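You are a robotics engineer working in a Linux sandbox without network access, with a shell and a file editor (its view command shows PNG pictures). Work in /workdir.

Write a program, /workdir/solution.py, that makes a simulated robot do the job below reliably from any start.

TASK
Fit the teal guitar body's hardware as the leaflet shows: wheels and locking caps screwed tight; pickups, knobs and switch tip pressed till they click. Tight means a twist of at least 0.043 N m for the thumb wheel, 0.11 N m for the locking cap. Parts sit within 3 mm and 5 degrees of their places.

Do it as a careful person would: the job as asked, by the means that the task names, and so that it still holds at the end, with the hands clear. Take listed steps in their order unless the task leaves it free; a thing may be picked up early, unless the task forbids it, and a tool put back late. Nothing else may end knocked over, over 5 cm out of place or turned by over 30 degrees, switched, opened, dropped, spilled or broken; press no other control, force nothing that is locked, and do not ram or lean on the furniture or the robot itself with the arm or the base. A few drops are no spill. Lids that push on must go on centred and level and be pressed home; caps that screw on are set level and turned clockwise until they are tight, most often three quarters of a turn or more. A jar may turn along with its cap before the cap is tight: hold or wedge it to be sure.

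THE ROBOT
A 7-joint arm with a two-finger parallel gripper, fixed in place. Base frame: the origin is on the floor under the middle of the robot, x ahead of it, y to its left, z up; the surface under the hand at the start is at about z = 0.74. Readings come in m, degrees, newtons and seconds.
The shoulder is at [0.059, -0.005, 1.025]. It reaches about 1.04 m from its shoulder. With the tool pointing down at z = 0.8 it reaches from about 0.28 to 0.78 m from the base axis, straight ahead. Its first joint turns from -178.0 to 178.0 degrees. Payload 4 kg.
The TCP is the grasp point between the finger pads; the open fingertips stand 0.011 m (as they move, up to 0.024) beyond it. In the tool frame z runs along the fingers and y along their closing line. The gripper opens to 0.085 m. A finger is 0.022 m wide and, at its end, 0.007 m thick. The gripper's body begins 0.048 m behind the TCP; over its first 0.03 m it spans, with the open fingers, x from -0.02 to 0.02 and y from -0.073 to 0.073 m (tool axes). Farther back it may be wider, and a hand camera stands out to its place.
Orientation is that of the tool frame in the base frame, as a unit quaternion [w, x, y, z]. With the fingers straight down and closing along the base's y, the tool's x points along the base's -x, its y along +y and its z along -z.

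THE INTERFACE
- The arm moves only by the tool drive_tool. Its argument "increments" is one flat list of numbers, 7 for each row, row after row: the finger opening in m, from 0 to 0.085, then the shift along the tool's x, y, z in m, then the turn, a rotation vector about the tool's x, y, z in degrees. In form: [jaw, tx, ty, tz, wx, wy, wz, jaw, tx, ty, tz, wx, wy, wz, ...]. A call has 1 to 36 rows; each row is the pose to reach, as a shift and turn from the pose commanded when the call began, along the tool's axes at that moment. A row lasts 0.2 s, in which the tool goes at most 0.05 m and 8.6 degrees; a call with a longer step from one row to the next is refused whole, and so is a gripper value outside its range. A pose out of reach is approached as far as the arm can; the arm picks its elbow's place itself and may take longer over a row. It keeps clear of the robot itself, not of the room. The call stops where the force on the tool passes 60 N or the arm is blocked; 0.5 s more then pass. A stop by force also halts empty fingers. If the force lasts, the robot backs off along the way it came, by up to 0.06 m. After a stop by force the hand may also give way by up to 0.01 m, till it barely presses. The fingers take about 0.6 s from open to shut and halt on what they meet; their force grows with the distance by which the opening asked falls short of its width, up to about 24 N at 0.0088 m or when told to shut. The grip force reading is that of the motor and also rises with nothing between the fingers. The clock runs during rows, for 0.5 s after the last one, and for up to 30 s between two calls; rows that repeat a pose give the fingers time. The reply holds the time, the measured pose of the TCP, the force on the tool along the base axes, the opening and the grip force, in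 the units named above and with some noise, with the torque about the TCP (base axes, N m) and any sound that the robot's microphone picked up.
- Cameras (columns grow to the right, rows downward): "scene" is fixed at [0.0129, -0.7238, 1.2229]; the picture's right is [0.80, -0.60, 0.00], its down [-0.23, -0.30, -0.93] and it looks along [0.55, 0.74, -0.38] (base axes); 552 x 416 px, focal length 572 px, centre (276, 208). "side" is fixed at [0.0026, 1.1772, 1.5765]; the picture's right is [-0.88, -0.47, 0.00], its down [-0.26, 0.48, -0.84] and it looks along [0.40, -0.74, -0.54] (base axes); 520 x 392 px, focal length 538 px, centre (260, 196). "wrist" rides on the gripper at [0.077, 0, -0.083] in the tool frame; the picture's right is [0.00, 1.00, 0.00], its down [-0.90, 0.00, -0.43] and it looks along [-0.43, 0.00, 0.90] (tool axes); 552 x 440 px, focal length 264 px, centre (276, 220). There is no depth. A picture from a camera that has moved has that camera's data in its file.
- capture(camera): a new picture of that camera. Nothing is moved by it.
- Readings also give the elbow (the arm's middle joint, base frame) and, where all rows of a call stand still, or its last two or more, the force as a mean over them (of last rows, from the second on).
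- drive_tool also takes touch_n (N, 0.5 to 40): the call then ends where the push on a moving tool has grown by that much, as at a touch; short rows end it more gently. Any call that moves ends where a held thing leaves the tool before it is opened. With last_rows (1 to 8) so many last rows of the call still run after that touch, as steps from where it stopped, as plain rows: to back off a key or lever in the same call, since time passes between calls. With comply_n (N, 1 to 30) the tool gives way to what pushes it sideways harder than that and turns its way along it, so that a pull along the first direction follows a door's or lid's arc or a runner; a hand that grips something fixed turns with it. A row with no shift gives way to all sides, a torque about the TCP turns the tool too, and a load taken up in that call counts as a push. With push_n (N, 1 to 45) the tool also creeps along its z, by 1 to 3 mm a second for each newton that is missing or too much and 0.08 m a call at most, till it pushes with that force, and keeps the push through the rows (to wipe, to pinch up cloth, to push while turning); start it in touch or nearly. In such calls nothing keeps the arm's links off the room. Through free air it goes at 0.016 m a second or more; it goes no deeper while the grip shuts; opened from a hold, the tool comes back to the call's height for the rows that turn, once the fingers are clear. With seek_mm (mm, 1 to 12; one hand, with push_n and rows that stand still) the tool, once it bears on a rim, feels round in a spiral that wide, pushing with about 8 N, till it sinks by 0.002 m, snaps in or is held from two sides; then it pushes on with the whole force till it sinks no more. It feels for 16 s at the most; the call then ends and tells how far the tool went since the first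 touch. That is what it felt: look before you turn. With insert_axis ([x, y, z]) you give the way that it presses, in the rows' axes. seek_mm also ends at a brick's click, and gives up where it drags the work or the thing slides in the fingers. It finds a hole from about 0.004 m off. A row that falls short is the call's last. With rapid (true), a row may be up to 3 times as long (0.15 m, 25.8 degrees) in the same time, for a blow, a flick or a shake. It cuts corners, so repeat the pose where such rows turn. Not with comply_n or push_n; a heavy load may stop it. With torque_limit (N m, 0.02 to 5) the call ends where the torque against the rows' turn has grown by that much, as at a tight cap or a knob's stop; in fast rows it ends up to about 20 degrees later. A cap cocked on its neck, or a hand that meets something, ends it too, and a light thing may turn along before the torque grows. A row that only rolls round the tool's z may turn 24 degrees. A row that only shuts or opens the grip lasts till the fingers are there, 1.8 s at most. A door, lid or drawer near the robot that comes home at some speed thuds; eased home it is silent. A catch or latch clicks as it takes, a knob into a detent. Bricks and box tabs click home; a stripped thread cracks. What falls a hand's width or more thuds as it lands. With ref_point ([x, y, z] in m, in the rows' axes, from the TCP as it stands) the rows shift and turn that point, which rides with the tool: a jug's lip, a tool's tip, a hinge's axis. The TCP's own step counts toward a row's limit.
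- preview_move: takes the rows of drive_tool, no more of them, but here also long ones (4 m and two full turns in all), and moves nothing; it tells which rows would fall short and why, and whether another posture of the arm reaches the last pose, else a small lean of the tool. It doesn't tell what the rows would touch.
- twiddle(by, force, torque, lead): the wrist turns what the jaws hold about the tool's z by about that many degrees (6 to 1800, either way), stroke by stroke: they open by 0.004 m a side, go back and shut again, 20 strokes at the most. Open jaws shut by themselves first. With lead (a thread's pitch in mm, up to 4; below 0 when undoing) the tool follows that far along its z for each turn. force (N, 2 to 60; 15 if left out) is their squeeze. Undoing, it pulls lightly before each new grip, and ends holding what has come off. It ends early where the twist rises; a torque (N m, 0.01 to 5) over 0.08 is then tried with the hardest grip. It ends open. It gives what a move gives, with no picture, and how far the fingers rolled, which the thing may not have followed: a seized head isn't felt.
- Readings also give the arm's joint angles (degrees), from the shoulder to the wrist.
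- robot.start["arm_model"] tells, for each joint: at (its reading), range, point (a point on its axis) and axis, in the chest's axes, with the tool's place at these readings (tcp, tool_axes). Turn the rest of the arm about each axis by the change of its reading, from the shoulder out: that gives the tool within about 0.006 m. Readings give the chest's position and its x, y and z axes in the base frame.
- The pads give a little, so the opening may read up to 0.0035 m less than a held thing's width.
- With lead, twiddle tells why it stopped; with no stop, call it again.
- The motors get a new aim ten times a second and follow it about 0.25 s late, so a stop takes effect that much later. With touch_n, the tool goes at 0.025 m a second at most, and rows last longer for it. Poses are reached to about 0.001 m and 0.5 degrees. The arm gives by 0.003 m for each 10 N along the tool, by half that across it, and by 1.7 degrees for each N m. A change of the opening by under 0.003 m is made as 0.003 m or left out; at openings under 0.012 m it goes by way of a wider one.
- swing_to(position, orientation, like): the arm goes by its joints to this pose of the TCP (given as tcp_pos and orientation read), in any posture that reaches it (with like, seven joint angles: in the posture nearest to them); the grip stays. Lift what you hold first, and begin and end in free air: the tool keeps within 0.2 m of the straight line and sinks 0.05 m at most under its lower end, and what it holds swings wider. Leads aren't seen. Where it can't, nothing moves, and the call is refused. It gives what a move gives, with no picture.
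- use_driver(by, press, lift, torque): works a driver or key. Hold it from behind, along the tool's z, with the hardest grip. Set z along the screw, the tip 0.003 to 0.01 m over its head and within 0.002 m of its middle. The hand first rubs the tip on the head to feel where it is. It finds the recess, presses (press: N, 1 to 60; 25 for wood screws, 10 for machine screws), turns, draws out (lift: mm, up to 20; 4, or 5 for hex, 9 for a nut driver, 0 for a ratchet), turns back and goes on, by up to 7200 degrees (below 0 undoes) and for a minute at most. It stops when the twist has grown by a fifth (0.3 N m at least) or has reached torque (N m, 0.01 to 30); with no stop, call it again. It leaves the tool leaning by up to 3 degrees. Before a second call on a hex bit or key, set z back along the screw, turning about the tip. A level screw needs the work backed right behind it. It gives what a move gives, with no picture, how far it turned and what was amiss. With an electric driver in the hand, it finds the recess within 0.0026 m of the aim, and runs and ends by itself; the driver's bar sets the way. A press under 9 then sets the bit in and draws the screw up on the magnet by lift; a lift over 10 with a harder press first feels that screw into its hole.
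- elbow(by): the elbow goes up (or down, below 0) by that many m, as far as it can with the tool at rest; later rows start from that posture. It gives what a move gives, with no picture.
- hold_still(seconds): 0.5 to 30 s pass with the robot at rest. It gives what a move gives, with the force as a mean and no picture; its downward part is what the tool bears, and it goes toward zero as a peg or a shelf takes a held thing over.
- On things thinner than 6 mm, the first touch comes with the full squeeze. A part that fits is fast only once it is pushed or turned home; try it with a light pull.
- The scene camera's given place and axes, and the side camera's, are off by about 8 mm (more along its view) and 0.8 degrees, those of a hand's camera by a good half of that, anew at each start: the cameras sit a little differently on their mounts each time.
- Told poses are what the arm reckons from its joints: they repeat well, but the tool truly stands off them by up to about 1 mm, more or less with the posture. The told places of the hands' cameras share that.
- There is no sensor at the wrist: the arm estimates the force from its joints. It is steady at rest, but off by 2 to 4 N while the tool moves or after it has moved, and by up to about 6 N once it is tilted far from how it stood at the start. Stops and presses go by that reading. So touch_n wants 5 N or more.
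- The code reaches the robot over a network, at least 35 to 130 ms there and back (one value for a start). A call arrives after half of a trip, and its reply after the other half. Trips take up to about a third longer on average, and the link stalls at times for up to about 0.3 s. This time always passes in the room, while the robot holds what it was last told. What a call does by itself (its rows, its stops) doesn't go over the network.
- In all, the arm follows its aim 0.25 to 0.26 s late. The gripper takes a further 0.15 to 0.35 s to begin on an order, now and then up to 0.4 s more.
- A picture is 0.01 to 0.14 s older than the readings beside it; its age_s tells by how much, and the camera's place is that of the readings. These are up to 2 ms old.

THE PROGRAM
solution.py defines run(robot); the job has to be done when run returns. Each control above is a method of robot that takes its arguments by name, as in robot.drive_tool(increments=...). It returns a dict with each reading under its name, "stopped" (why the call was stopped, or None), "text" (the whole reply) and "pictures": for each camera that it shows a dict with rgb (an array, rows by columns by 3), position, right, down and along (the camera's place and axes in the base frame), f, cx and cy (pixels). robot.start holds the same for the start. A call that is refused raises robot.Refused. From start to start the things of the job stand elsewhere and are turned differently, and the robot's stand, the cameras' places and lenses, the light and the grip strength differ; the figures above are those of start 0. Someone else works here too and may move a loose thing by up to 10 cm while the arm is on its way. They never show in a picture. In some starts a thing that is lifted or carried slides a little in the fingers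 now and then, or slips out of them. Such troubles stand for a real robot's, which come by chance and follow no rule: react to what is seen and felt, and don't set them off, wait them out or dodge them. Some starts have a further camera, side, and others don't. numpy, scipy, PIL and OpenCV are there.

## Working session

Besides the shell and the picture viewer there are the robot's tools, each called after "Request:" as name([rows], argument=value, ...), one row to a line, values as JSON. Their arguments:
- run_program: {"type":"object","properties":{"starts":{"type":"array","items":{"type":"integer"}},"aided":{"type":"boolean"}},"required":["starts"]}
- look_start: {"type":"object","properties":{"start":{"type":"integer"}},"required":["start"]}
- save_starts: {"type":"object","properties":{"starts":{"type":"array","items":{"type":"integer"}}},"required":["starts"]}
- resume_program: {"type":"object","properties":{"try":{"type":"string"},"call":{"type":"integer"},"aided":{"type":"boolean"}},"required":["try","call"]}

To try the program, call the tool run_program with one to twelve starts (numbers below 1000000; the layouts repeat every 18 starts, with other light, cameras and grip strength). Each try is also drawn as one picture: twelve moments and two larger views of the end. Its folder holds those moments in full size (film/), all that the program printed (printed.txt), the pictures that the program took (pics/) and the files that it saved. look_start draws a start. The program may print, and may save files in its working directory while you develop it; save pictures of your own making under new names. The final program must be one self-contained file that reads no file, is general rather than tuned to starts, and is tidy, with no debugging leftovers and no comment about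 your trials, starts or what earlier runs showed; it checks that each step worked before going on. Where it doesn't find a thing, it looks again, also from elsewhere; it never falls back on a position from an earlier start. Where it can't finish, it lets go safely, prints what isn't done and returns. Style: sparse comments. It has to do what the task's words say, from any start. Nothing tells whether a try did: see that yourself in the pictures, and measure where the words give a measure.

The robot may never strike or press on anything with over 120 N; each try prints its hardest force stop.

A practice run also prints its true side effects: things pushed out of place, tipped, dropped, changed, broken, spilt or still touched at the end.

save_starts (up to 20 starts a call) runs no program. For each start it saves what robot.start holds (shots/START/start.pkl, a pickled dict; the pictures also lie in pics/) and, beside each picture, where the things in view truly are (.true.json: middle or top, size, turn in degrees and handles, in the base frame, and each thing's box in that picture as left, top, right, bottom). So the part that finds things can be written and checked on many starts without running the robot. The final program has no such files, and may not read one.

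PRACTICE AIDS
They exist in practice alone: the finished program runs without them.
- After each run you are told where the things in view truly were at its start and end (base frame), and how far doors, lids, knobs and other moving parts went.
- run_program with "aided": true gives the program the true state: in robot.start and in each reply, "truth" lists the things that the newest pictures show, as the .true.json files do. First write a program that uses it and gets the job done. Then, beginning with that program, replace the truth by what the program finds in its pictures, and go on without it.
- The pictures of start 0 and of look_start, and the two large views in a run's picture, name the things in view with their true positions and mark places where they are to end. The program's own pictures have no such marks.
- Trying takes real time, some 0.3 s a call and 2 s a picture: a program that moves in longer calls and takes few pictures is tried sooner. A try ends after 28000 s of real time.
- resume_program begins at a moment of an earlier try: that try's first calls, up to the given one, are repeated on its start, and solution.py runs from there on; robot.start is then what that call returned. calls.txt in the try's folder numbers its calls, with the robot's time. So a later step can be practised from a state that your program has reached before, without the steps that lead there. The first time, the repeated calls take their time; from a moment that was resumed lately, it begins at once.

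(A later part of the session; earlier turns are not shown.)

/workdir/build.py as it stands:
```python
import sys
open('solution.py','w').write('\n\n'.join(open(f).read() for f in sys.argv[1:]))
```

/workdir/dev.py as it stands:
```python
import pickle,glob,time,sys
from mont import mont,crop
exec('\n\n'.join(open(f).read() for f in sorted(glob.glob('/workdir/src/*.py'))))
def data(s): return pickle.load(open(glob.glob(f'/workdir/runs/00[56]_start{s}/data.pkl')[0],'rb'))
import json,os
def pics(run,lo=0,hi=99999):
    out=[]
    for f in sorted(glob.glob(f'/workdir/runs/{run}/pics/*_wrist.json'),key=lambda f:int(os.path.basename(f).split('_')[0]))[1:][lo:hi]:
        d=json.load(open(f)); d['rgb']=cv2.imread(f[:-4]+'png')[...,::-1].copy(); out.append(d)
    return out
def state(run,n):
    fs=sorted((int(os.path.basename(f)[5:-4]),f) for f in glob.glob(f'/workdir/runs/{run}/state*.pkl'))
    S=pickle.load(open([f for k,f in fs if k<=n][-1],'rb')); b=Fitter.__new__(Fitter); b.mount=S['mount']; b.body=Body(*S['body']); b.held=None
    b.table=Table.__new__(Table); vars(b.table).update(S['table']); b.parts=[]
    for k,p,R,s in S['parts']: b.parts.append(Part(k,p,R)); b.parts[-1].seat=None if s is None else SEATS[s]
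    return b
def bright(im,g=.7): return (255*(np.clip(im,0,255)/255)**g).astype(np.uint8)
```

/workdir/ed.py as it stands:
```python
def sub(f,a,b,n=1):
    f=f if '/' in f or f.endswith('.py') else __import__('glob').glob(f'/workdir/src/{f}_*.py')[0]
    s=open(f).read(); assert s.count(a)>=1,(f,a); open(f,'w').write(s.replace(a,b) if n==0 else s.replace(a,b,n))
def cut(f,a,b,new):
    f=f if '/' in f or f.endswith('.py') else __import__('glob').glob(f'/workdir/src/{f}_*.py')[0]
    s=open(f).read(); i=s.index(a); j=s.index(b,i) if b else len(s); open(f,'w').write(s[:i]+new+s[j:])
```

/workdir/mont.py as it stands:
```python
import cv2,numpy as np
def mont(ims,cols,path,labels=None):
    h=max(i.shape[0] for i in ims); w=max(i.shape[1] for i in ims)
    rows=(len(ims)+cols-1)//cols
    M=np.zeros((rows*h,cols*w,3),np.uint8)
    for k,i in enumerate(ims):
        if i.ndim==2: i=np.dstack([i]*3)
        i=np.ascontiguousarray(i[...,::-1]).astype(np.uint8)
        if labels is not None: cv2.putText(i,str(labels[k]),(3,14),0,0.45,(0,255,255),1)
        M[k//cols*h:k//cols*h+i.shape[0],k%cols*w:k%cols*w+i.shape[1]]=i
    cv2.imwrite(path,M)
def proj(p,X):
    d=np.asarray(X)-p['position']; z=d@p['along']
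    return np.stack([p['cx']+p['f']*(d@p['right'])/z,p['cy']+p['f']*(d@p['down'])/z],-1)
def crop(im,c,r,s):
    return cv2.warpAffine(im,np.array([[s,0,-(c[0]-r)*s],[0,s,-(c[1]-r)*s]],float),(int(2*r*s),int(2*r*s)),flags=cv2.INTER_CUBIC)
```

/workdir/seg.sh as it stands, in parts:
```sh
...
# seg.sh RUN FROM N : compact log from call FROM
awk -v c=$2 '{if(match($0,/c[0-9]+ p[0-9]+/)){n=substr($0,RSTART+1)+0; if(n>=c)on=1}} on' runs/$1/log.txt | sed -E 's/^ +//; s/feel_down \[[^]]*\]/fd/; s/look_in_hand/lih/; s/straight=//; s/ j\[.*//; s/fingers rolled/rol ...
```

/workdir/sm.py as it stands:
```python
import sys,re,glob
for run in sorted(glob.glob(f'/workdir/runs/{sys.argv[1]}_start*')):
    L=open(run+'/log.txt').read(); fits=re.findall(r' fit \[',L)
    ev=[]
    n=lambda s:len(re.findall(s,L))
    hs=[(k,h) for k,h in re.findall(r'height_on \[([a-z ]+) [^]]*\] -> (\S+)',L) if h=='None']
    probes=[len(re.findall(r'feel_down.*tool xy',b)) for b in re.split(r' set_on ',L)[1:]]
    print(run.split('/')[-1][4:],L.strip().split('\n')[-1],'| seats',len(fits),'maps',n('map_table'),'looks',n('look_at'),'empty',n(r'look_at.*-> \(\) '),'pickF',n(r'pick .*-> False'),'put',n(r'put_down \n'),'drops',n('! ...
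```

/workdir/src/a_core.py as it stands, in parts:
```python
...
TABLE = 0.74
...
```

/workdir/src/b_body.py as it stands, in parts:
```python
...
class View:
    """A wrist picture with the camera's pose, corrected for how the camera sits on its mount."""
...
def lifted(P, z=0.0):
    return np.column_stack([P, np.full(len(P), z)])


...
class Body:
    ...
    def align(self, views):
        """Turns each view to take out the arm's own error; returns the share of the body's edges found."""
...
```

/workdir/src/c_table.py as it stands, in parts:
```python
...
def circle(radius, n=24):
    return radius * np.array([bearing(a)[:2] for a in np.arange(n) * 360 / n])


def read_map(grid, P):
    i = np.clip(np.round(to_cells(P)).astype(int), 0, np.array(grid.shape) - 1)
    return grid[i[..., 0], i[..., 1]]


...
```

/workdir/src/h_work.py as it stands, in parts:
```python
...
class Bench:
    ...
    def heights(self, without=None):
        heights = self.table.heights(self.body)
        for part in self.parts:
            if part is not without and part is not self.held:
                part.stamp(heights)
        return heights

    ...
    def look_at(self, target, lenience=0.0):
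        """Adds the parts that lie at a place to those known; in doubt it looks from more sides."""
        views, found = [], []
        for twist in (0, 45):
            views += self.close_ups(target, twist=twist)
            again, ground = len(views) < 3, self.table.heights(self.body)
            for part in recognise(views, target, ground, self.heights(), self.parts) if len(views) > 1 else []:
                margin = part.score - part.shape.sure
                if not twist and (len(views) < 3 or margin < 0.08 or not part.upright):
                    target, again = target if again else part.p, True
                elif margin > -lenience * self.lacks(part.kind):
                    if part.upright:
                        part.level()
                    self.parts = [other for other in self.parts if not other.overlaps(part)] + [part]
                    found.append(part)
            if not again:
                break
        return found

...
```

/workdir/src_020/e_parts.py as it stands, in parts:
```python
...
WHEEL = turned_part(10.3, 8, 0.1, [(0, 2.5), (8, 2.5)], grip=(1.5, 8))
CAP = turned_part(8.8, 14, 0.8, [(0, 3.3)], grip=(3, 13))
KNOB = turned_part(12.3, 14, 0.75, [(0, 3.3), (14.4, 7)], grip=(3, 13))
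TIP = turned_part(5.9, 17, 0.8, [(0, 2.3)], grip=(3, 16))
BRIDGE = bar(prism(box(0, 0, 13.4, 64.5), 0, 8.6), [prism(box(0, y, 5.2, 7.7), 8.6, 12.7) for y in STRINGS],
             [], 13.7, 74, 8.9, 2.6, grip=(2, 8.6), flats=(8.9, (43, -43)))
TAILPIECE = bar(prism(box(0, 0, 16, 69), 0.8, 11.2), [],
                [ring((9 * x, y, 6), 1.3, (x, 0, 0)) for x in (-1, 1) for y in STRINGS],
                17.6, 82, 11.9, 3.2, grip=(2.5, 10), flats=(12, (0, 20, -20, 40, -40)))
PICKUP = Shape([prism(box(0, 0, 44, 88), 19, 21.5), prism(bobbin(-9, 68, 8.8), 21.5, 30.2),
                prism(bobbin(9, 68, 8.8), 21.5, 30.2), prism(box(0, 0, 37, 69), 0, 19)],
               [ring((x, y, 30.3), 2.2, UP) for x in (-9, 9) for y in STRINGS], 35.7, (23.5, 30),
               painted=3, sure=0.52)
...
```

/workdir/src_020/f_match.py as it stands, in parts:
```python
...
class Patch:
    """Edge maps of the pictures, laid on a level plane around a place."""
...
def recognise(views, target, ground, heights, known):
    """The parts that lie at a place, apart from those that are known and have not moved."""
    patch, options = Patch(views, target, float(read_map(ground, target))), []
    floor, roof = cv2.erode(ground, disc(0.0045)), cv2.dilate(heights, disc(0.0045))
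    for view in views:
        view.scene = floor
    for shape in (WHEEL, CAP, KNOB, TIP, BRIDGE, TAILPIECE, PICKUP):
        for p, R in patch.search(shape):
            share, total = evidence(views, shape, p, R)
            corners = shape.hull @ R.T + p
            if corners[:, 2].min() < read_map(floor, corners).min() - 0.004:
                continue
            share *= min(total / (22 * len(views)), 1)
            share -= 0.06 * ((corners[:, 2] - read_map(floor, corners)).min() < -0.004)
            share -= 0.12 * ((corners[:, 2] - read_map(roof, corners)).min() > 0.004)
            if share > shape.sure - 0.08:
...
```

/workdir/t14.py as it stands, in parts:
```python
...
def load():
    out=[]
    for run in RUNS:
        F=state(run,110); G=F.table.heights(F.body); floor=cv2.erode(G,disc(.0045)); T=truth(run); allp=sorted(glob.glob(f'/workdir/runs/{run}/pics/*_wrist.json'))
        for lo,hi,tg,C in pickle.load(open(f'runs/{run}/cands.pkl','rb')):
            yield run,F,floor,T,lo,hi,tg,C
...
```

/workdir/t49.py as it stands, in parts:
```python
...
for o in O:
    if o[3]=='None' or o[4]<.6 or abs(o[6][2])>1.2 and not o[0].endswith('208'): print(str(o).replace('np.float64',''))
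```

```bash
cd /workdir; export OMP_NUM_THREADS=1 OPENBLAS_NUM_THREADS=1
python3 - <<'E'
from ed import *
sub('f','''    patch, options = Patch(views, target, float(read_map(ground, target))), []
''','''    levels, options = [float(read_map(ground, target))], []
    around = target + lifted(np.vstack([circle(0.012), circle(0.024)]))
    for level in (read_map(ground, around).max(), read_map(ground, around[:24]).min(),
                  np.percentile(read_map(heights, around), 90)):
        if all(abs(level - other) > 0.012 for other in levels) and level < TABLE + 0.08:
            levels.append(float(level))
    patches = [Patch(views, target, level) for level in levels]
''')
sub('f','''    for shape in (WHEEL, CAP, KNOB, TIP, BRIDGE, TAILPIECE, PICKUP):
''','''    for patch, shape in product(patches, (WHEEL, CAP, KNOB, TIP, BRIDGE, TAILPIECE, PICKUP)):
''')
sub('h','''            again, ground = len(views) < 3, self.table.heights(self.body)
''','''            again, ground = len(views) < 3, self.table.heights(self.body)
            if read_map(ground, target) > TABLE + 0.02:
                self.body.align(views)
''')
E
cat > t52.py <<'E'
from dev import *
for run,c,p,n,t,kind,true in pickle.load(open('miss.pkl','rb'))[int(sys.argv[1])::2]:
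    F=state(run,c); F.parts=[q for q in F.parts if q.seat or q.kind!=kind]; vs=[View(q,F.mount) for q in pics(run,p,p+4)]; t0=time.time()
    g=F.table.heights(F.body)
    if read_map(g,t)>TABLE+.02: F.body.align(vs)
    f=recognise(vs,t,g,F.heights(),F.parts)
    print(run[-3:],c,kind,round(time.time()-t0),[(q.kind,round(q.score,2),round(q.tilt),round(1e3*norm(q.p-true))) for q in f],flush=True)
E
(python3 t52.py 0 > o1.txt & python3 t52.py 1 > o2.txt; wait); sort o1.txt o2.txt | sed 's/np.float64//g'
```

```text
201 3187 cream pickup 7 [('cream pickup', (0.68), 0, 1)]
201 3279 cream pickup 8 [('cream pickup', (0.68), 1, 0)]
201 409 saddle bridge 3 [('thumb wheel', (0.53), 77, 8), ('thumb wheel', (0.52), 107, 16)]
201 490 saddle bridge 3 [('thumb wheel', (0.53), 73, 8), ('thumb wheel', (0.52), 76, 8)]
201 526 saddle bridge 7 []
203 3553 locking cap 7 [('locking cap', (0.53), 177, 1)]
204 827 black pickup 7 []
204 839 black pickup 3 []
205 464 stop tailpiece 3 [('stop tailpiece', (0.64), 177, 1)]
205 545 stop tailpiece 4 [('stop tailpiece', (0.62), 179, 1)]
205 763 cream pickup 6 [('cream pickup', (0.67), 1, 2)]
207 1746 black pickup 6 []
207 1815 black pickup 7 []
207 1827 black pickup 6 []
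208 2122 thumb wheel 7 [('thumb wheel', (0.82), 178, 2)]
208 2641 thumb wheel 7 [('thumb wheel', (0.81), 179, 2)]
208 4081 thumb wheel 4 [('thumb wheel', (0.82), 1, 2)]
208 4600 thumb wheel 4 [('thumb wheel', (0.83), 2, 1)]
208 5889 stop tailpiece 3 [('stop tailpiece', (0.75), 1, 0)]
208 5970 stop tailpiece 7 [('stop tailpiece', (0.76), 2, 1)]
208 5994 stop tailpiece 7 [('stop tailpiece', (0.79), 1, 1)]
208 6360 cream pickup 7 [('cream pickup', (0.72), 0, 2), ('locking cap', (0.5), 114, 37)]
208 8140 cream pickup 7 [('cream pickup', (0.6), 14, 3)]
208 8350 cream pickup 7 [('cream pickup', (0.57), 14, 3)]
208 8422 cream pickup 7 [('cream pickup', (0.65), 13, 3)]
209 3438 black pickup 7 []
209 3507 black pickup 4 []
209 3519 black pickup 6 []
209 562 saddle bridge 3 [('thumb wheel', (0.51), 90, 19), ('switch tip', (0.5), 111, 10)]
209 643 saddle bridge 6 [('thumb wheel', (0.51), 89, 15)]
209 667 saddle bridge 6 [('switch tip', (0.5), 111, 23)]
210 557 stop tailpiece 6 [('stop tailpiece', (0.75), 1, 2), ('switch tip', (0.49), 121, 18)]
```

```bash
cd /workdir; python3 build.py src/*.py t_dev.py; python3 -m pyflakes solution.py 2>&1 | head
```

```text
python3.13: No module named pyflakes
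```

Request:
run_program(starts=[306,307,308,311,312,313,314,316,318,319,321,322])

```text
start 306: the program ran to its end; ended at 2020 s after 1114 calls; force stops 0; side effects: none; picture: runs/028_start306/film.png
truly, at the start (base frame, m): guitar body middle [0.621, 0.142, 0.773], turned -89.0 degrees; saddle bridge middle [0.788, 0.522, 0.746], turned -160.0 degrees; stop tailpiece middle [0.497, -0.104, 0.755], turned 76.0 degrees; thumb wheel middle [0.497, 0.472, 0.753], turned -49.0 degrees; locking cap middle [0.64, -0.203, 0.756], turned -89.0 degrees; thumb wheel middle [0.575, 0.444, 0.753], turned -68.0 degrees; locking cap middle [0.428, -0.234, 0.747], turned -97.0 degrees; guitar pickup middle [0.663, -0.129, 0.764], turned -89.0 degrees; guitar pickup middle [0.44, 0.394, 0.761], turned 90.0 degrees; volume knob middle [0.538, -0.351, 0.747], turned -132.0 degrees; volume knob middle [0.477, -0.284, 0.747], turned 62.0 degrees; tone knob middle [0.57, 0.484, 0.756], turned -170.0 degrees; tone knob middle [0.491, 0.521, 0.753], turned -97.0 degrees; switch tip middle [0.59, -0.204, 0.757], turned -89.0 degrees; brown hardware board middle [0.599, -0.164, 0.744], turned -89.0 degrees
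truly, at the end (base frame, m): guitar body middle [0.621, 0.142, 0.773], turned -89.0 degrees; saddle bridge middle [0.623, 0.192, 0.799], turned 91.0 degrees; stop tailpiece middle [0.623, 0.24, 0.792], turned 91.0 degrees; thumb wheel middle [0.585, 0.192, 0.788], turned -67.0 degrees; locking cap middle [0.581, 0.24, 0.805], turned -64.0 degrees; thumb wheel middle [0.659, 0.193, 0.788], turned -108.0 degrees; locking cap middle [0.663, 0.241, 0.805], turned -57.0 degrees; guitar pickup middle [0.624, 0.052, 0.78], turned -89.0 degrees; guitar pickup middle [0.623, 0.144, 0.78], turned -89.0 degrees; volume knob middle [0.533, 0.181, 0.791], turned -70.0 degrees; volume knob middle [0.492, 0.212, 0.791], turned 129.0 degrees; tone knob middle [0.535, 0.243, 0.791], turned 170.0 degrees; tone knob middle [0.5, 0.276, 0.791], turned -168.0 degrees; switch tip middle [0.709, -0.009, 0.799], turned -72.0 degrees; brown hardware board middle [0.599, -0.164, 0.744], turned -89.0 degrees

start 307: the program ran to its end; ended at 1465 s after 738 calls; force stops 0; side effects: none; picture: runs/028_start307/film.png
truly, at the start (base frame, m): guitar body middle [0.523, -0.02, 0.773], turned -90.0 degrees; saddle bridge middle [0.495, 0.432, 0.746], turned 118.0 degrees; stop tailpiece middle [0.423, -0.291, 0.755], turned -90.0 degrees; thumb wheel middle [0.583, 0.443, 0.744], turned 164.0 degrees; locking cap middle [0.533, -0.365, 0.756], turned -90.0 degrees; thumb wheel middle [0.498, 0.336, 0.753], turned -109.0 degrees; locking cap middle [0.401, -0.413, 0.749], turned -7.0 degrees; guitar pickup middle [0.615, -0.347, 0.764], turned -115.0 degrees; guitar pickup middle [0.657, 0.254, 0.76], turned 88.0 degrees; volume knob middle [0.429, -0.357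, 0.756], turned 171.0 degrees; volume knob middle [0.691, -0.266, 0.747], turned -51.0 degrees; tone knob middle [0.456, 0.335, 0.756], turned -90.0 degrees; tone knob middle [0.412, 0.404, 0.747], turned 171.0 degrees; switch tip middle [0.483, -0.365, 0.757], turned -90.0 degrees; beige hardware board middle [0.493, 0.295, 0.744], turned -90.0 degrees
truly, at the end (base frame, m): guitar body middle [0.522, -0.019, 0.773], turned -90.0 degrees; saddle bridge middle [0.524, 0.032, 0.799], turned 90.0 degrees; stop tailpiece middle [0.524, 0.08, 0.792], turned -90.0 degrees; thumb wheel middle [0.561, 0.031, 0.788], turned 132.0 degrees; locking cap middle [0.565, 0.079, 0.805], turned -57.0 degrees; thumb wheel middle [0.487, 0.031, 0.788], turned -134.0 degrees; locking cap middle [0.483, 0.079, 0.805], turned 174.0 degrees; guitar pickup middle [0.525, -0.109, 0.78], turned -90.0 degrees; guitar pickup middle [0.524, -0.017, 0.78], turned -90.0 degrees; volume knob middle [0.434, 0.021, 0.791], turned -140.0 degrees; volume knob middle [0.394, 0.053, 0.791], turned -13.0 degrees; tone knob middle [0.437, 0.083, 0.791], turned -121.0 degrees; tone knob middle [0.403, 0.117, 0.791], turned 139.0 degrees; switch tip middle [0.609, -0.171, 0.799], turned -72.0 degrees; brown hardware board middle [0.493, -0.325, 0.744], turned -90.0 degrees

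start 308: the program ran to its end; ended at 2371 s after 1315 calls; force stops 0; side effects: none; picture: runs/028_start308/film.png
truly, at the start (base frame, m): guitar body middle [0.643, 0.13, 0.773], turned -90.0 degrees; saddle bridge middle [0.484, 0.422, 0.746], turned -20.0 degrees; stop tailpiece middle [0.588, -0.12, 0.755], turned -73.0 degrees; thumb wheel middle [0.539, 0.363, 0.744], turned -160.0 degrees; locking cap middle [0.683, -0.215, 0.756], turned -90.0 degrees; thumb wheel middle [0.644, 0.484, 0.753], turned -173.0 degrees; locking cap middle [0.687, -0.254, 0.747], turned -55.0 degrees; guitar pickup middle [0.514, -0.344, 0.755], turned -32.0 degrees; guitar pickup middle [0.849, 0.409, 0.755], turned 59.0 degrees; volume knob middle [0.64, -0.337, 0.747], turned 24.0 degrees; volume knob middle [0.587, -0.272, 0.747], turned 89.0 degrees; tone knob middle [0.555, 0.525, 0.752], turned -5.0 degrees; tone knob middle [0.533, 0.485, 0.756], turned -90.0 degrees; switch tip middle [0.651, -0.225, 0.755], turned 155.0 degrees
truly, at the end (base frame, m): guitar body middle [0.643, 0.13, 0.773], turned -90.0 degrees; saddle bridge middle [0.645, 0.181, 0.799], turned 90.0 degrees; stop tailpiece middle [0.645, 0.229, 0.792], turned -90.0 degrees; thumb wheel middle [0.608, 0.18, 0.788], turned 95.0 degrees; locking cap middle [0.686, 0.228, 0.805], turned -90.0 degrees; thumb wheel middle [0.682, 0.18, 0.788], turned 168.0 degrees; locking cap middle [0.604, 0.228, 0.805], turned 122.0 degrees; guitar pickup middle [0.645, 0.04, 0.78], turned 90.0 degrees; guitar pickup middle [0.645, 0.132, 0.78], turned -90.0 degrees; volume knob middle [0.515, 0.202, 0.791], turned 83.0 degrees; volume knob middle [0.555, 0.17, 0.791], turned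 176.0 degrees; tone knob middle [0.524, 0.266, 0.791], turned -36.0 degrees; tone knob middle [0.558, 0.232, 0.791], turned -114.0 degrees; switch tip middle [0.729, -0.022, 0.799], turned 130.0 degrees; brown hardware board middle [0.643, -0.175, 0.744], turned -90.0 degrees

start 311: the program ran to its end; ended at 1729 s after 976 calls; force stops 0; side effects: none; picture: runs/028_start311/film.png
truly, at the start (base frame, m): guitar body middle [0.462, 0.032, 0.773], turned -93.0 degrees; saddle bridge middle [0.508, 0.298, 0.755], turned -127.0 degrees; stop tailpiece middle [0.362, -0.252, 0.755], turned -172.0 degrees; thumb wheel middle [0.625, 0.279, 0.744], turned 26.0 degrees; locking cap middle [0.483, -0.315, 0.756], turned -90.0 degrees; thumb wheel middle [0.48, 0.373, 0.753], turned -90.0 degrees; locking cap middle [0.65, -0.232, 0.747], turned -122.0 degrees; guitar pickup middle [0.508, -0.241, 0.764], turned -90.0 degrees; guitar pickup middle [0.442, 0.497, 0.755], turned 178.0 degrees; volume knob middle [0.389, -0.403, 0.747], turned -38.0 degrees; volume knob middle [0.626, -0.329, 0.747], turned 178.0 degrees; tone knob middle [0.406, 0.396, 0.756], turned -142.0 degrees; tone knob middle [0.326, 0.413, 0.752], turned 3.0 degrees; switch tip middle [0.491, -0.287, 0.755], turned -5.0 degrees; beige hardware board middle [0.444, 0.333, 0.744], turned -90.0 degrees
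truly, at the end (base frame, m): guitar body middle [0.463, 0.032, 0.773], turned -93.0 degrees; saddle bridge middle [0.467, 0.081, 0.799], turned -93.0 degrees; stop tailpiece middle [0.47, 0.13, 0.792], turned -93.0 degrees; thumb wheel middle [0.504, 0.08, 0.788], turned 8.0 degrees; locking cap middle [0.429, 0.132, 0.805], turned 2.0 degrees; thumb wheel middle [0.43, 0.084, 0.788], turned -109.0 degrees; locking cap middle [0.511, 0.127, 0.805], turned -97.0 degrees; guitar pickup middle [0.46, -0.058, 0.78], turned -93.0 degrees; guitar pickup middle [0.465, 0.034, 0.78], turned 87.0 degrees; volume knob middle [0.339, 0.111, 0.791], turned 32.0 degrees; volume knob middle [0.377, 0.076, 0.791], turned -121.0 degrees; tone knob middle [0.383, 0.138, 0.791], turned -168.0 degrees; tone knob middle [0.351, 0.174, 0.791], turned -7.0 degrees; switch tip middle [0.54, -0.125, 0.799], turned -130.0 degrees; brown hardware board middle [0.443, -0.275, 0.744], turned -90.0 degrees; green mini plug middle [0.544, -0.382, 0.754], turned -90.0 degrees

start 312: the program ran to its end; ended at 1553 s after 777 calls; force stops 0; side effects: none; picture: runs/028_start312/film.png
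truly, at the start (base frame, m): guitar body middle [0.472, -0.019, 0.773], turned -93.0 degrees; saddle bridge middle [0.568, 0.395, 0.746], turned -77.0 degrees; stop tailpiece middle [0.373, -0.291, 0.755], turned -90.0 degrees; thumb wheel middle [0.357, 0.28, 0.753], turned 54.0 degrees; locking cap middle [0.458, -0.333, 0.756], turned -178.0 degrees; thumb wheel middle [0.429, 0.278, 0.753], turned -101.0 degrees; locking cap middle [0.27, -0.282, 0.747], turned -18.0 degrees; guitar pickup middle [0.436, -0.443, 0.755], turned 101.0 degrees; guitar pickup middle [0.644, 0.299, 0.755], turned 32.0 degrees; volume knob middle [0.304, -0.443, 0.747], turned -49.0 degrees; volume knob middle [0.56, -0.328, 0.756], turned 106.0 degrees; tone knob middle [0.42, 0.363, 0.756], turned -30.0 degrees; tone knob middle [0.36, 0.372, 0.753], turned 88.0 degrees; switch tip middle [0.454, -0.277, 0.755], turned 83.0 degrees; brown hardware board middle [0.443, -0.325, 0.744], turned -90.0 degrees; green mini plug middle [0.544, -0.432, 0.754], turned -90.0 degrees
truly, at the end (base frame, m): guitar body middle [0.472, -0.02, 0.773], turned -93.0 degrees; saddle bridge middle [0.477, 0.03, 0.799], turned -93.0 degrees; stop tailpiece middle [0.479, 0.077, 0.792], turned -93.0 degrees; thumb wheel middle [0.513, 0.028, 0.788], turned 14.0 degrees; locking cap middle [0.438, 0.08, 0.805], turned -142.0 degrees; thumb wheel middle [0.439, 0.032, 0.788], turned -122.0 degrees; locking cap middle [0.52, 0.076, 0.805], turned 20.0 degrees; guitar pickup middle [0.469, -0.11, 0.78], turned 87.0 degrees; guitar pickup middle [0.474, -0.018, 0.78], turned 87.0 degrees; volume knob middle [0.386, 0.025, 0.791], turned 16.0 degrees; volume knob middle [0.348, 0.059, 0.791], turned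 157.0 degrees; tone knob middle [0.392, 0.086, 0.791], turned -46.0 degrees; tone knob middle [0.36, 0.122, 0.791], turned 32.0 degrees; switch tip middle [0.55, -0.176, 0.799], turned 112.0 degrees; brown hardware board middle [0.443, -0.325, 0.744], turned -90.0 degrees; green mini plug middle [0.544, -0.432, 0.754], turned -90.0 degrees

start 313: the program ran to its end; ended at 1631 s after 821 calls; force stops 0; side effects: none; picture: runs/028_start313/film.png
truly, at the start (base frame, m): guitar body middle [0.511, 0.051, 0.773], turned -90.0 degrees; saddle bridge middle [0.685, 0.339, 0.746], turned 28.0 degrees; stop tailpiece middle [0.423, -0.241, 0.755], turned -90.0 degrees; thumb wheel middle [0.404, 0.333, 0.753], turned 64.0 degrees; locking cap middle [0.533, -0.315, 0.756], turned -90.0 degrees; thumb wheel middle [0.47, 0.365, 0.753], turned -119.0 degrees; locking cap middle [0.354, -0.4, 0.747], turned -132.0 degrees; guitar pickup middle [0.672, -0.322, 0.755], turned 177.0 degrees; guitar pickup middle [0.566, 0.483, 0.755], turned 128.0 degrees; volume knob middle [0.322, -0.244, 0.747], turned -93.0 degrees; volume knob middle [0.319, 0.064, 0.747], turned 43.0 degrees; tone knob middle [0.407, 0.445, 0.747], turned 62.0 degrees; tone knob middle [0.406, 0.391, 0.756], turned 11.0 degrees; switch tip middle [0.484, -0.285, 0.755], turned -5.0 degrees; beige hardware board middle [0.493, 0.345, 0.744], turned -90.0 degrees
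truly, at the end (base frame, m): guitar body middle [0.511, 0.051, 0.773], turned -89.0 degrees; saddle bridge middle [0.512, 0.101, 0.799], turned -89.0 degrees; stop tailpiece middle [0.513, 0.149, 0.792], turned -90.0 degrees; thumb wheel middle [0.476, 0.1, 0.788], turned 25.0 degrees; locking cap middle [0.553, 0.149, 0.805], turned -58.0 degrees; thumb wheel middle [0.55, 0.101, 0.788], turned -150.0 degrees; locking cap middle [0.471, 0.148, 0.805], turned -71.0 degrees; guitar pickup middle [0.514, -0.039, 0.78], turned -90.0 degrees; guitar pickup middle [0.513, 0.053, 0.78], turned 90.0 degrees; volume knob middle [0.423, 0.09, 0.791], turned -33.0 degrees; volume knob middle [0.382, 0.122, 0.791], turned 41.0 degrees; tone knob middle [0.391, 0.186, 0.791], turned 23.0 degrees; tone knob middle [0.425, 0.152, 0.791], turned -20.0 degrees; switch tip middle [0.598, -0.101, 0.799], turned -122.0 degrees; brown hardware board middle [0.493, -0.275, 0.744], turned -90.0 degrees

start 314: the program ran to its end; ended at 1510 s after 758 calls; force stops 0; side effects: none; picture: runs/028_start314/film.png
truly, at the start (base frame, m): guitar body middle [0.551, 0.029, 0.773], turned -92.0 degrees; saddle bridge middle [0.541, 0.494, 0.746], turned 25.0 degrees; stop tailpiece middle [0.446, -0.278, 0.755], turned 136.0 degrees; thumb wheel middle [0.383, 0.359, 0.744], turned -73.0 degrees; locking cap middle [0.535, -0.238, 0.756], turned 79.0 degrees; thumb wheel middle [0.568, 0.361, 0.753], turned -148.0 degrees; locking cap middle [0.36, -0.363, 0.747], turned 125.0 degrees; guitar pickup middle [0.75, -0.25, 0.755], turned 86.0 degrees; guitar pickup middle [0.735, 0.456, 0.755], turned 143.0 degrees; volume knob middle [0.637, -0.242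, 0.756], turned 17.0 degrees; volume knob middle [0.546, -0.408, 0.747], turned 41.0 degrees; tone knob middle [0.452, 0.464, 0.747], turned 145.0 degrees; tone knob middle [0.466, 0.411, 0.756], turned -179.0 degrees; switch tip middle [0.519, -0.302, 0.755], turned 34.0 degrees; brown hardware board middle [0.543, -0.275, 0.744], turned -90.0 degrees; green mini plug middle [0.644, -0.382, 0.754], turned -90.0 degrees
truly, at the end (base frame, m): guitar body middle [0.551, 0.029, 0.773], turned -92.0 degrees; saddle bridge middle [0.555, 0.078, 0.799], turned -92.0 degrees; stop tailpiece middle [0.556, 0.126, 0.792], turned 87.0 degrees; thumb wheel middle [0.592, 0.077, 0.788], turned -114.0 degrees; locking cap middle [0.598, 0.125, 0.805], turned 107.0 degrees; thumb wheel middle [0.518, 0.08, 0.788], turned -175.0 degrees; locking cap middle [0.516, 0.128, 0.805], turned -178.0 degrees; guitar pickup middle [0.549, -0.061, 0.78], turned 87.0 degrees; guitar pickup middle [0.553, 0.031, 0.78], turned 88.0 degrees; volume knob middle [0.426, 0.106, 0.791], turned 63.0 degrees; volume knob middle [0.464, 0.072, 0.791], turned 96.0 degrees; tone knob middle [0.437, 0.169, 0.791], turned 99.0 degrees; tone knob middle [0.47, 0.134, 0.791], turned 152.0 degrees; brown hardware board middle [0.543, -0.275, 0.744], turned -90.0 degrees; green mini plug middle [0.644, -0.382, 0.754], turned -90.0 degrees

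start 316: the program ran to its end; ended at 1827 s after 951 calls; force stops 0; side effects: none; picture: runs/028_start316/film.png
truly, at the start (base frame, m): guitar body middle [0.593, -0.07, 0.773], turned -90.0 degrees; saddle bridge middle [0.492, 0.244, 0.755], turned 81.0 degrees; stop tailpiece middle [0.512, -0.359, 0.755], turned -67.0 degrees; thumb wheel middle [0.78, 0.069, 0.744], turned -116.0 degrees; locking cap middle [0.589, -0.331, 0.756], turned 150.0 degrees; thumb wheel middle [0.618, 0.263, 0.753], turned -141.0 degrees; locking cap middle [0.726, -0.384, 0.756], turned 88.0 degrees; guitar pickup middle [0.658, -0.341, 0.764], turned -90.0 degrees; guitar pickup middle [0.611, 0.416, 0.755], turned -126.0 degrees; volume knob middle [0.585, -0.459, 0.752], turned 175.0 degrees; volume knob middle [0.52, -0.526, 0.747], turned 112.0 degrees; tone knob middle [0.492, 0.367, 0.747], turned -175.0 degrees; tone knob middle [0.539, 0.337, 0.747], turned 163.0 degrees; switch tip middle [0.589, -0.384, 0.755], turned -154.0 degrees; brown hardware board middle [0.593, -0.375, 0.744], turned -90.0 degrees
truly, at the end (base frame, m): guitar body middle [0.593, -0.07, 0.773], turned -90.0 degrees; saddle bridge middle [0.594, -0.02, 0.799], turned 90.0 degrees; stop tailpiece middle [0.595, 0.028, 0.792], turned -91.0 degrees; thumb wheel middle [0.558, -0.02, 0.789], turned 106.0 degrees; locking cap middle [0.636, 0.028, 0.805], turned 163.0 degrees; thumb wheel middle [0.632, -0.02, 0.788], turned -170.0 degrees; locking cap middle [0.554, 0.028, 0.805], turned 103.0 degrees; guitar pickup middle [0.595, -0.16, 0.78], turned -90.0 degrees; guitar pickup middle [0.595, -0.068, 0.78], turned -90.0 degrees; volume knob middle [0.465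, 0.002, 0.791], turned -119.0 degrees; volume knob middle [0.505, -0.03, 0.791], turned 162.0 degrees; tone knob middle [0.474, 0.066, 0.791], turned 148.0 degrees; tone knob middle [0.508, 0.032, 0.791], turned 110.0 degrees; switch tip middle [0.679, -0.222, 0.799], turned -148.0 degrees; brown hardware board middle [0.593, -0.375, 0.744], turned -90.0 degrees

start 318: the program ran to its end; ended at 1592 s after 787 calls; force stops 0; side effects: none; picture: runs/028_start318/film.png
truly, at the start (base frame, m): guitar body middle [0.643, 0.03, 0.773], turned -90.0 degrees; saddle bridge middle [0.573, 0.274, 0.754], turned -72.0 degrees; stop tailpiece middle [0.573, -0.241, 0.755], turned -90.0 degrees; thumb wheel middle [0.572, 0.332, 0.753], turned 118.0 degrees; locking cap middle [0.683, -0.315, 0.756], turned -90.0 degrees; thumb wheel middle [0.654, 0.33, 0.753], turned 76.0 degrees; locking cap middle [0.651, -0.395, 0.747], turned 84.0 degrees; guitar pickup middle [0.719, -0.24, 0.764], turned 56.0 degrees; guitar pickup middle [0.718, 0.5, 0.755], turned 131.0 degrees; volume knob middle [0.513, -0.368, 0.747], turned -24.0 degrees; volume knob middle [0.595, -0.418, 0.747], turned 8.0 degrees; tone knob middle [0.616, 0.425, 0.752], turned -36.0 degrees; tone knob middle [0.564, 0.474, 0.747], turned -9.0 degrees; switch tip middle [0.648, -0.231, 0.755], turned -11.0 degrees; brown hardware board middle [0.643, -0.275, 0.744], turned -90.0 degrees; green mini plug middle [0.744, -0.382, 0.754], turned -90.0 degrees
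truly, at the end (base frame, m): guitar body middle [0.643, 0.03, 0.773], turned -90.0 degrees; saddle bridge middle [0.645, 0.08, 0.799], turned -90.0 degrees; stop tailpiece middle [0.645, 0.128, 0.792], turned -90.0 degrees; thumb wheel middle [0.608, 0.08, 0.788], turned 98.0 degrees; locking cap middle [0.686, 0.128, 0.805], turned -67.0 degrees; thumb wheel middle [0.682, 0.08, 0.788], turned 55.0 degrees; locking cap middle [0.604, 0.128, 0.805], turned 108.0 degrees; guitar pickup middle [0.645, -0.06, 0.78], turned 90.0 degrees; guitar pickup middle [0.645, 0.032, 0.78], turned 90.0 degrees; volume knob middle [0.515, 0.102, 0.791], turned 73.0 degrees; volume knob middle [0.555, 0.07, 0.791], turned 53.0 degrees; tone knob middle [0.524, 0.166, 0.791], turned -87.0 degrees; tone knob middle [0.558, 0.132, 0.791], turned -38.0 degrees; switch tip middle [0.729, -0.122, 0.799], turned -136.0 degrees; brown hardware board middle [0.643, -0.275, 0.744], turned -90.0 degrees

start 319: the program ran to its end; ended at 1735 s after 829 calls; force stops 0; side effects: none; picture: runs/028_start319/film.png
truly, at the start (base frame, m): guitar body middle [0.593, 0.03, 0.773], turned -90.0 degrees; saddle bridge middle [0.448, 0.43, 0.747], turned 85.0 degrees; stop tailpiece middle [0.523, -0.19, 0.749], turned -92.0 degrees; thumb wheel middle [0.596, 0.496, 0.744], turned 15.0 degrees; locking cap middle [0.642, -0.29, 0.756], turned -106.0 degrees; thumb wheel middle [0.629, 0.394, 0.753], turned 28.0 degrees; locking cap middle [0.468, -0.323, 0.756], turned 149.0 degrees; guitar pickup middle [0.795, -0.245, 0.755], turned 104.0 degrees; guitar pickup middle [0.528, 0.31, 0.764], turned 180.0 degrees; volume knob middle [0.584, -0.439, 0.747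], turned -174.0 degrees; volume knob middle [0.489, -0.384, 0.747], turned 130.0 degrees; tone knob middle [0.56, 0.398, 0.756], turned -74.0 degrees; tone knob middle [0.495, 0.459, 0.747], turned 83.0 degrees; switch tip middle [0.625, -0.251, 0.755], turned -50.0 degrees; beige hardware board middle [0.593, 0.345, 0.744], turned -90.0 degrees
truly, at the end (base frame, m): guitar body middle [0.593, 0.03, 0.773], turned -90.0 degrees; saddle bridge middle [0.595, 0.081, 0.799], turned -90.0 degrees; stop tailpiece middle [0.595, 0.129, 0.792], turned -90.0 degrees; thumb wheel middle [0.557, 0.08, 0.788], turned -29.0 degrees; locking cap middle [0.635, 0.128, 0.805], turned -80.0 degrees; thumb wheel middle [0.631, 0.08, 0.788], turned 8.0 degrees; locking cap middle [0.553, 0.128, 0.805], turned 175.0 degrees; guitar pickup middle [0.595, -0.06, 0.78], turned 90.0 degrees; guitar pickup middle [0.595, 0.032, 0.78], turned 90.0 degrees; volume knob middle [0.504, 0.07, 0.791], turned -123.0 degrees; volume knob middle [0.464, 0.102, 0.791], turned -173.0 degrees; tone knob middle [0.507, 0.132, 0.791], turned -88.0 degrees; tone knob middle [0.473, 0.166, 0.791], turned 60.0 degrees; switch tip middle [0.679, -0.122, 0.799], turned -145.0 degrees; brown hardware board middle [0.593, -0.275, 0.744], turned -90.0 degrees

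start 321: the program ran to its end; ended at 1548 s after 775 calls; force stops 0; side effects: none; picture: runs/028_start321/film.png
truly, at the start (base frame, m): guitar body middle [0.475, -0.029, 0.773], turned -89.0 degrees; saddle bridge middle [0.274, 0.274, 0.746], turned 33.0 degrees; stop tailpiece middle [0.373, -0.291, 0.755], turned -90.0 degrees; thumb wheel middle [0.386, 0.458, 0.744], turned -117.0 degrees; locking cap middle [0.483, -0.365, 0.756], turned -90.0 degrees; thumb wheel middle [0.404, 0.295, 0.753], turned -4.0 degrees; locking cap middle [0.397, -0.46, 0.747], turned 83.0 degrees; guitar pickup middle [0.613, -0.333, 0.755], turned 7.0 degrees; guitar pickup middle [0.627, 0.238, 0.755], turned 81.0 degrees; volume knob middle [0.308, -0.404, 0.752], turned -30.0 degrees; volume knob middle [0.278, -0.299, 0.747], turned 21.0 degrees; tone knob middle [0.333, 0.414, 0.747], turned -6.0 degrees; tone knob middle [0.356, 0.364, 0.756], turned 159.0 degrees; switch tip middle [0.404, -0.372, 0.755], turned 163.0 degrees; beige hardware board middle [0.445, 0.297, 0.744], turned -89.0 degrees
truly, at the end (base frame, m): guitar body middle [0.475, -0.03, 0.773], turned -89.0 degrees; saddle bridge middle [0.476, 0.02, 0.799], turned -89.0 degrees; stop tailpiece middle [0.475, 0.068, 0.792], turned -89.0 degrees; thumb wheel middle [0.438, 0.019, 0.788], turned -160.0 degrees; locking cap middle [0.515, 0.069, 0.805], turned -56.0 degrees; thumb wheel middle [0.512, 0.021, 0.788], turned -48.0 degrees; locking cap middle [0.433, 0.067, 0.805], turned 134.0 degrees; guitar pickup middle [0.478, -0.12, 0.78], turned 91.0 degrees; guitar pickup middle [0.476, -0.028, 0.78], turned 91.0 degrees; volume knob middle [0.345, 0.039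, 0.791], turned 39.0 degrees; volume knob middle [0.386, 0.008, 0.791], turned 49.0 degrees; tone knob middle [0.387, 0.07, 0.791], turned -51.0 degrees; tone knob middle [0.353, 0.104, 0.791], turned 118.0 degrees; switch tip middle [0.564, -0.18, 0.799], turned 119.0 degrees; brown hardware board middle [0.443, -0.325, 0.744], turned -90.0 degrees; green mini plug middle [0.544, -0.432, 0.754], turned -90.0 degrees

start 322: the program ran to its end; ended at 1622 s after 789 calls; force stops 0; side effects: none; picture: runs/028_start322/film.png
truly, at the start (base frame, m): guitar body middle [0.601, 0.12, 0.773], turned -90.0 degrees; saddle bridge middle [0.488, 0.445, 0.755], turned 93.0 degrees; stop tailpiece middle [0.523, -0.141, 0.755], turned -90.0 degrees; thumb wheel middle [0.44, 0.362, 0.744], turned -18.0 degrees; locking cap middle [0.628, -0.19, 0.756], turned -116.0 degrees; thumb wheel middle [0.615, 0.399, 0.753], turned -13.0 degrees; locking cap middle [0.525, -0.317, 0.747], turned 121.0 degrees; guitar pickup middle [0.658, -0.141, 0.764], turned -90.0 degrees; guitar pickup middle [0.602, 0.601, 0.755], turned 83.0 degrees; volume knob middle [0.798, -0.127, 0.747], turned -10.0 degrees; volume knob middle [0.427, -0.179, 0.747], turned -107.0 degrees; tone knob middle [0.563, 0.481, 0.756], turned -92.0 degrees; tone knob middle [0.485, 0.523, 0.752], turned 145.0 degrees; switch tip middle [0.564, -0.196, 0.755], turned 135.0 degrees; brown hardware board middle [0.593, -0.175, 0.744], turned -90.0 degrees
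truly, at the end (base frame, m): guitar body middle [0.6, 0.12, 0.773], turned -90.0 degrees; saddle bridge middle [0.602, 0.171, 0.799], turned 91.0 degrees; stop tailpiece middle [0.602, 0.218, 0.792], turned -90.0 degrees; thumb wheel middle [0.639, 0.171, 0.788], turned -45.0 degrees; locking cap middle [0.56, 0.218, 0.805], turned -38.0 degrees; thumb wheel middle [0.565, 0.17, 0.788], turned -23.0 degrees; locking cap middle [0.642, 0.219, 0.805], turned 155.0 degrees; guitar pickup middle [0.603, 0.03, 0.78], turned -90.0 degrees; guitar pickup middle [0.602, 0.122, 0.78], turned 90.0 degrees; volume knob middle [0.472, 0.191, 0.791], turned 28.0 degrees; volume knob middle [0.512, 0.16, 0.791], turned -58.0 degrees; tone knob middle [0.514, 0.222, 0.791], turned -110.0 degrees; tone knob middle [0.48, 0.255, 0.791], turned 116.0 degrees; switch tip middle [0.688, -0.031, 0.799], turned -138.0 degrees; brown hardware board middle [0.593, -0.175, 0.744], turned -90.0 degrees; green mini plug middle [0.694, -0.282, 0.754], turned -90.0 degrees
```

```bash
cd /workdir; python3 sm.py 028 | cut -c1-220
```

```text
start306 END 1112 286 2020.3 1755 | seats 13 maps 4 looks 20 empty 0 pickF 0 put 7 drops 0 recover 0 ontop 0 hNone [] probes 5 | 
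start307 END 738 186 1465.3 1423 | seats 13 maps 1 looks 15 empty 0 pickF 0 put 2 drops 0 recover 0 ontop 0 hNone [] probes 5 | 
start308 END 1315 337 2370.7 1927 | seats 13 maps 4 looks 30 empty 3 pickF 0 put 12 drops 5 recover 5 ontop 0 hNone [] probes 5 | 
start311 END 975 263 1729.3 1611 | seats 13 maps 4 looks 19 empty 2 pickF 1 put 4 drops 0 recover 0 ontop 0 hNone [] probes 4 | 
start312 END 777 199 1553.3 1442 | seats 13 maps 1 looks 17 empty 0 pickF 0 put 3 drops 1 recover 1 ontop 0 hNone [] probes 4 | 
start313 END 821 213 1631.0 1462 | seats 13 maps 2 looks 17 empty 1 pickF 0 put 3 drops 1 recover 1 ontop 0 hNone [] probes 4 | 
start314 END 758 194 1510.4 1378 | seats 13 maps 1 looks 18 empty 2 pickF 0 put 3 drops 0 recover 0 ontop 0 hNone [] probes 4 | 
start316 END 951 251 1827.4 1644 | seats 13 maps 2 looks 22 empty 2 pickF 1 put 6 drops 0 recover 0 ontop 0 hNone [] probes 4 | 
start318 END 787 201 1591.7 1502 | seats 13 maps 1 looks 17 empty 1 pickF 0 put 4 drops 0 recover 0 ontop 0 hNone [] probes 4 | 
start319 END 829 201 1735.3 1568 | seats 13 maps 1 looks 17 empty 0 pickF 0 put 5 drops 0 recover 0 ontop 0 hNone [] probes 6 | 
start321 END 775 194 1548.1 1458 | seats 13 maps 1 looks 17 empty 2 pickF 0 put 2 drops 0 recover 0 ontop 0 hNone [] probes 4 | 
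start322 END 789 191 1621.5 1485 | seats 13 maps 1 looks 15 empty 0 pickF 0 put 4 drops 0 recover 0 ontop 0 hNone [] probes 4 | 
```

```bash
cd /workdir; grep -A6 'screw \[thumb' runs/028_start316/log.txt | sed -E 's/^ +//' | cut -c1-170; tail -8 runs/028_start314/log.txt | cut -c1-170; for s in 306 311; do echo == $s; grep -E 'look_at|map_table|search' runs/028_start$s/log.txt | sed -E 's/^ +//; s/, /,/g' | cut -c1-150 | head -26; done; ls runs/028_start316
```

```text
c293 p95 screw [thumb wheel -48,37] 0.0047
c294 p95 feel_down [0.6333, -0.0194, 0.8125] 0.0040 7 -> 0.0007 
! twiddle  [0.6322, -0.0188, 0.8086] 0.0311 [-0.9, -0.3, 1.1] ['fingers rolled: 910.0']
! twiddle  [0.6319, -0.0189, 0.8079] 0.0308 [1.1, -1.1, -0.7] ['fingers rolled: 144.0', 'stopped: the twist at the wrist rose to the torque asked for']
! twiddle  [0.632, -0.0189, 0.808] 0.0317 [-0.5, -1.0, 0.1] ['fingers rolled: 2.0', 'stopped: the twist at the wrist rose to the torque asked for']
c301 p95 height_on [thumb wheel -48,37] -> 0.0028 (0.9074 [-0.4, -0.1, 0.5] 0.5664)
c313 p99 fit [thumb wheel -48,-37]
--
c422 p132 screw [thumb wheel -48,-37] 0.0047
c423 p132 feel_down [0.5579, -0.0195, 0.812] 0.0040 7 -> -0.0018 
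! twiddle  [0.558, -0.0186, 0.807] 0.0317 [0.9, -0.7, 1.8] ['fingers rolled: 814.0', 'stopped: the twist at the wrist rose to the torque asked for']
! twiddle  [0.558, -0.0184, 0.807] 0.0317 [0.5, -1.0, 1.2] ['fingers rolled: 25.0']
c429 p132 height_on [thumb wheel -48,-37] -> 0.0034 (0.9233 [0.0, -0.1, 1.1] 0.7739)
c441 p136 fit [saddle bridge -48,0]
c441 p136 fetch saddle bridge
  c734 p188 set_on [switch tip 154,84]
    c734 p188 look_in_hand  -> (V 0.0000 0.6422) 
    c737 p189 look_in_hand  -> (V -0.0008 0.6897) 
    c740 p190 feel_down [0.6302, -0.1268, 0.8207] -> 0.0037 tool xy [ 0.5 -0.7] h 15.4 F[1.6, 1.8, 4.7]
      ! drive_tool 18 [0.6306, -0.1265, 0.8173] 0.0118 [-3.3, 2.6, 16.5] ['heard: snap']
  c744 p190 height_on [switch tip 154,84] -> 0.0089 (0.6357 [-0.0, -0.1, 0.4] 0.9031)
c756 p194 rise  -> None 
END 758 194 1510.4 1378
== 306
c0 p0 search _
c0 p0 map_table  -> None (None,'[0.6252,0.1437,0.7819]',[3.2,-2.3,-0.5,-5.8,-2.3,1.0])
c78 p25 look_at [0.537,-0.3515,0.751] 0.0000 -> (<volume knob [0.5391,-0.3523,0.7469] T0 s0.79>) 
c90 p29 look_at [0.4965,0.4705,0.751] 0.0000 -> (<thumb wheel [0.499,0.4716,0.7529] T0 s0.78>) 
c102 p33 look_at [0.579,0.442,0.751] 0.0000 -> (<thumb wheel [0.577,0.4435,0.7531] T0 s0.80>) 
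c114 p37 look_at [0.474,-0.287,0.751] 0.0000 -> (<volume knob [0.4784,-0.2848,0.747] T0 s0.78>) 
c126 p41 look_at [0.429,-0.2345,0.751] 0.0000 -> (<locking cap [0.4288,-0.2347,0.7469] T0 s0.77>) 
c138 p45 look_at [0.492,0.5275,0.751] 0.0000 -> (<tone knob [0.4924,0.5209,0.7528] T35 s0.66>) 
c162 p53 look_at [0.5745,0.478,0.751] 0.0000 -> (<tone knob [0.5722,0.4836,0.7559] T0 s0.74>) 
c174 p57 look_at [0.531,-0.1145,0.751] 0.0000 -> (<stop tailpiece [0.4982,-0.1044,0.755] T0 s0.71>) 
c186 p61 look_at [0.7815,0.541,0.751] 0.0000 -> (<saddle bridge [0.7892,0.5213,0.7472] T0 s0.76>) 
c201 p66 look_at [0.6435,-0.2045,0.751] 0.0000 -> (<locking cap [0.6416,-0.2042,0.756] T0 s0.77>) 
c213 p70 look_at [0.4665,0.421,0.751] 0.0000 -> (<black pickup [0.4415,0.3936,0.762] T10 s0.61>) 
c237 p78 look_at [0.627,-0.149,0.751] 0.0000 -> (<cream pickup [0.6651,-0.1293,0.7652] T0 s0.57>) 
c261 p86 look_at [0.5925,-0.206,0.751] 0.0000 -> (<switch tip [0.5917,-0.2053,0.758] T0 s0.59>) 
c389 p109 look_at [0.5725,0.4062,0.7574] -> (<saddle bridge [0.5739,0.4056,0.7556] T0 s0.72>) 
c538 p142 look_at [0.5377,-0.449,0.7561] -> (<black pickup [0.539,-0.4499,0.7561] T0 s0.66>) 
c734 p182 look_at [0.5284,0.4151,0.7563] -> (<tone knob [0.5285,0.4138,0.756] T0 s0.73>) 
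c761 p189 search 
c761 p189 map_table  -> None (None,'[0.6252,0.1439,0.782]',[3.2,-2.3,-0.5,-5.8,-2.3,1.0])
c820 p207 look_at [0.5281,0.4155,0.7558] -> (<tone knob [0.5289,0.4149,0.7557] T0 s0.75>) 
c847 p214 search 
c847 p214 map_table  -> None (None,'[0.6252,0.1439,0.782]',[3.2,-2.3,-0.5,-5.8,-2.3,1.0])
c906 p232 look_at [0.5014,0.4688,0.7557] -> (<tone knob [0.5022,0.4679,0.7557] T0 s0.73>) 
c933 p239 search 
c933 p239 map_table  -> None (None,'[0.6252,0.1439,0.782]',[3.2,-2.3,-0.5,-5.8,-2.3,1.0])
== 311
c0 p0 search _
c0 p0 map_table  -> None (None,'[0.4645,0.0329,0.7819]',[0.7,0.4,-7.3,1.7,0.7,-5.3])
c78 p25 look_at [0.6225,0.28,0.751] 0.0000 -> (<thumb wheel [0.6251,0.2785,0.7439] T0 s0.87>) 
c90 p29 look_at [0.384,-0.4025,0.751] 0.0000 -> (<volume knob [0.3886,-0.4036,0.7469] T0 s0.78>) 
c102 p33 look_at [0.33,0.418,0.751] 0.0000 -> (<tone knob [0.3271,0.4121,0.7519] T27 s0.68>) 
c126 p41 look_at [0.36,-0.2705,0.751] 0.0000 -> (<stop tailpiece [0.3616,-0.2523,0.7549] T0 s0.69>) 
c138 p45 look_at [0.4785,0.3685,0.751] 0.0000 -> (<thumb wheel [0.481,0.3721,0.7531] T0 s0.79>) 
c150 p49 look_at [0.4065,0.3895,0.751] 0.0000 -> (<tone knob [0.407,0.395,0.7559] T0 s0.76>) 
c162 p53 look_at [0.621,-0.335,0.751] 0.0000 -> (<volume knob [0.6262,-0.3295,0.7471] T0 s0.81>) 
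c174 p57 look_at [0.4575,0.5365,0.751] 0.0000 -> (<black pickup [0.4427,0.4959,0.756] T0 s0.71>) 
c186 p61 look_at [0.48,0.319,0.751] 0.0000 -> (<saddle bridge [0.5083,0.2972,0.7553] T0 s0.80>) 
c198 p65 look_at [0.4605,-0.0875,0.787] 0.0000 -> () 
c210 p69 look_at [0.492,-0.287,0.751] 0.0000 -> (<cream pickup [0.5077,-0.2414,0.7647] T0 s0.66> <switch tip [0.4909,-0.2877,0.7552] T88 s0.73>) 
c234 p77 look_at [0.48,-0.3155,0.751] 0.0000 -> (<locking cap [0.4825,-0.3156,0.756] T0 s0.82>) 
c246 p81 look_at [0.6495,-0.2345,0.751] 0.0000 -> (<locking cap [0.6499,-0.2334,0.7468] T0 s0.85>) 
c295 p93 look_at [0.481,0.3721,0.7531] -> () 
c307 p97 search _ [0.481,0.3721,0.7531]
c307 p97 map_table  -> None (None,'[0.465,0.0333,0.7824]',[0.7,0.4,-7.3,1.7,0.7,-5.3])
c364 p115 look_at [0.426,0.3085,0.751] 0.0000 -> (<thumb wheel [0.4219,0.306,0.7531] T0 s0.83>) 
c705 p190 look_at [0.3564,0.4693,0.7472] -> (<tone knob [0.3568,0.4692,0.747] T0 s0.75>) 
c732 p197 search 
c732 p197 map_table  -> None (None,'[0.4651,0.0331,0.7819]',[0.7,0.4,-7.3,1.7,0.7,-5.3])
c791 p215 look_at [0.3574,0.316,0.7557] -> (<tone knob [0.3575,0.3162,0.7561] T0 s0.76>) 
c818 p222 search 
c818 p222 map_table  -> None (None,'[0.4651,0.0331,0.7819]',[0.7,0.4,-7.3,1.7,0.7,-5.3])
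c877 p240 look_at [0.4295,0.3163,0.7563] -> (<tone knob [0.4298,0.316,0.7559] T0 s0.79>) 
calls.txt
film
film.png
log.txt
pics
printed.txt
solution.py
state279.pkl
state313.pkl
state396.pkl
state441.pkl
state468.pkl
state500.pkl
state536.pkl
state621.pkl
state649.pkl
state677.pkl
state742.pkl
state78.pkl
state794.pkl
state824.pkl
state861.pkl
```

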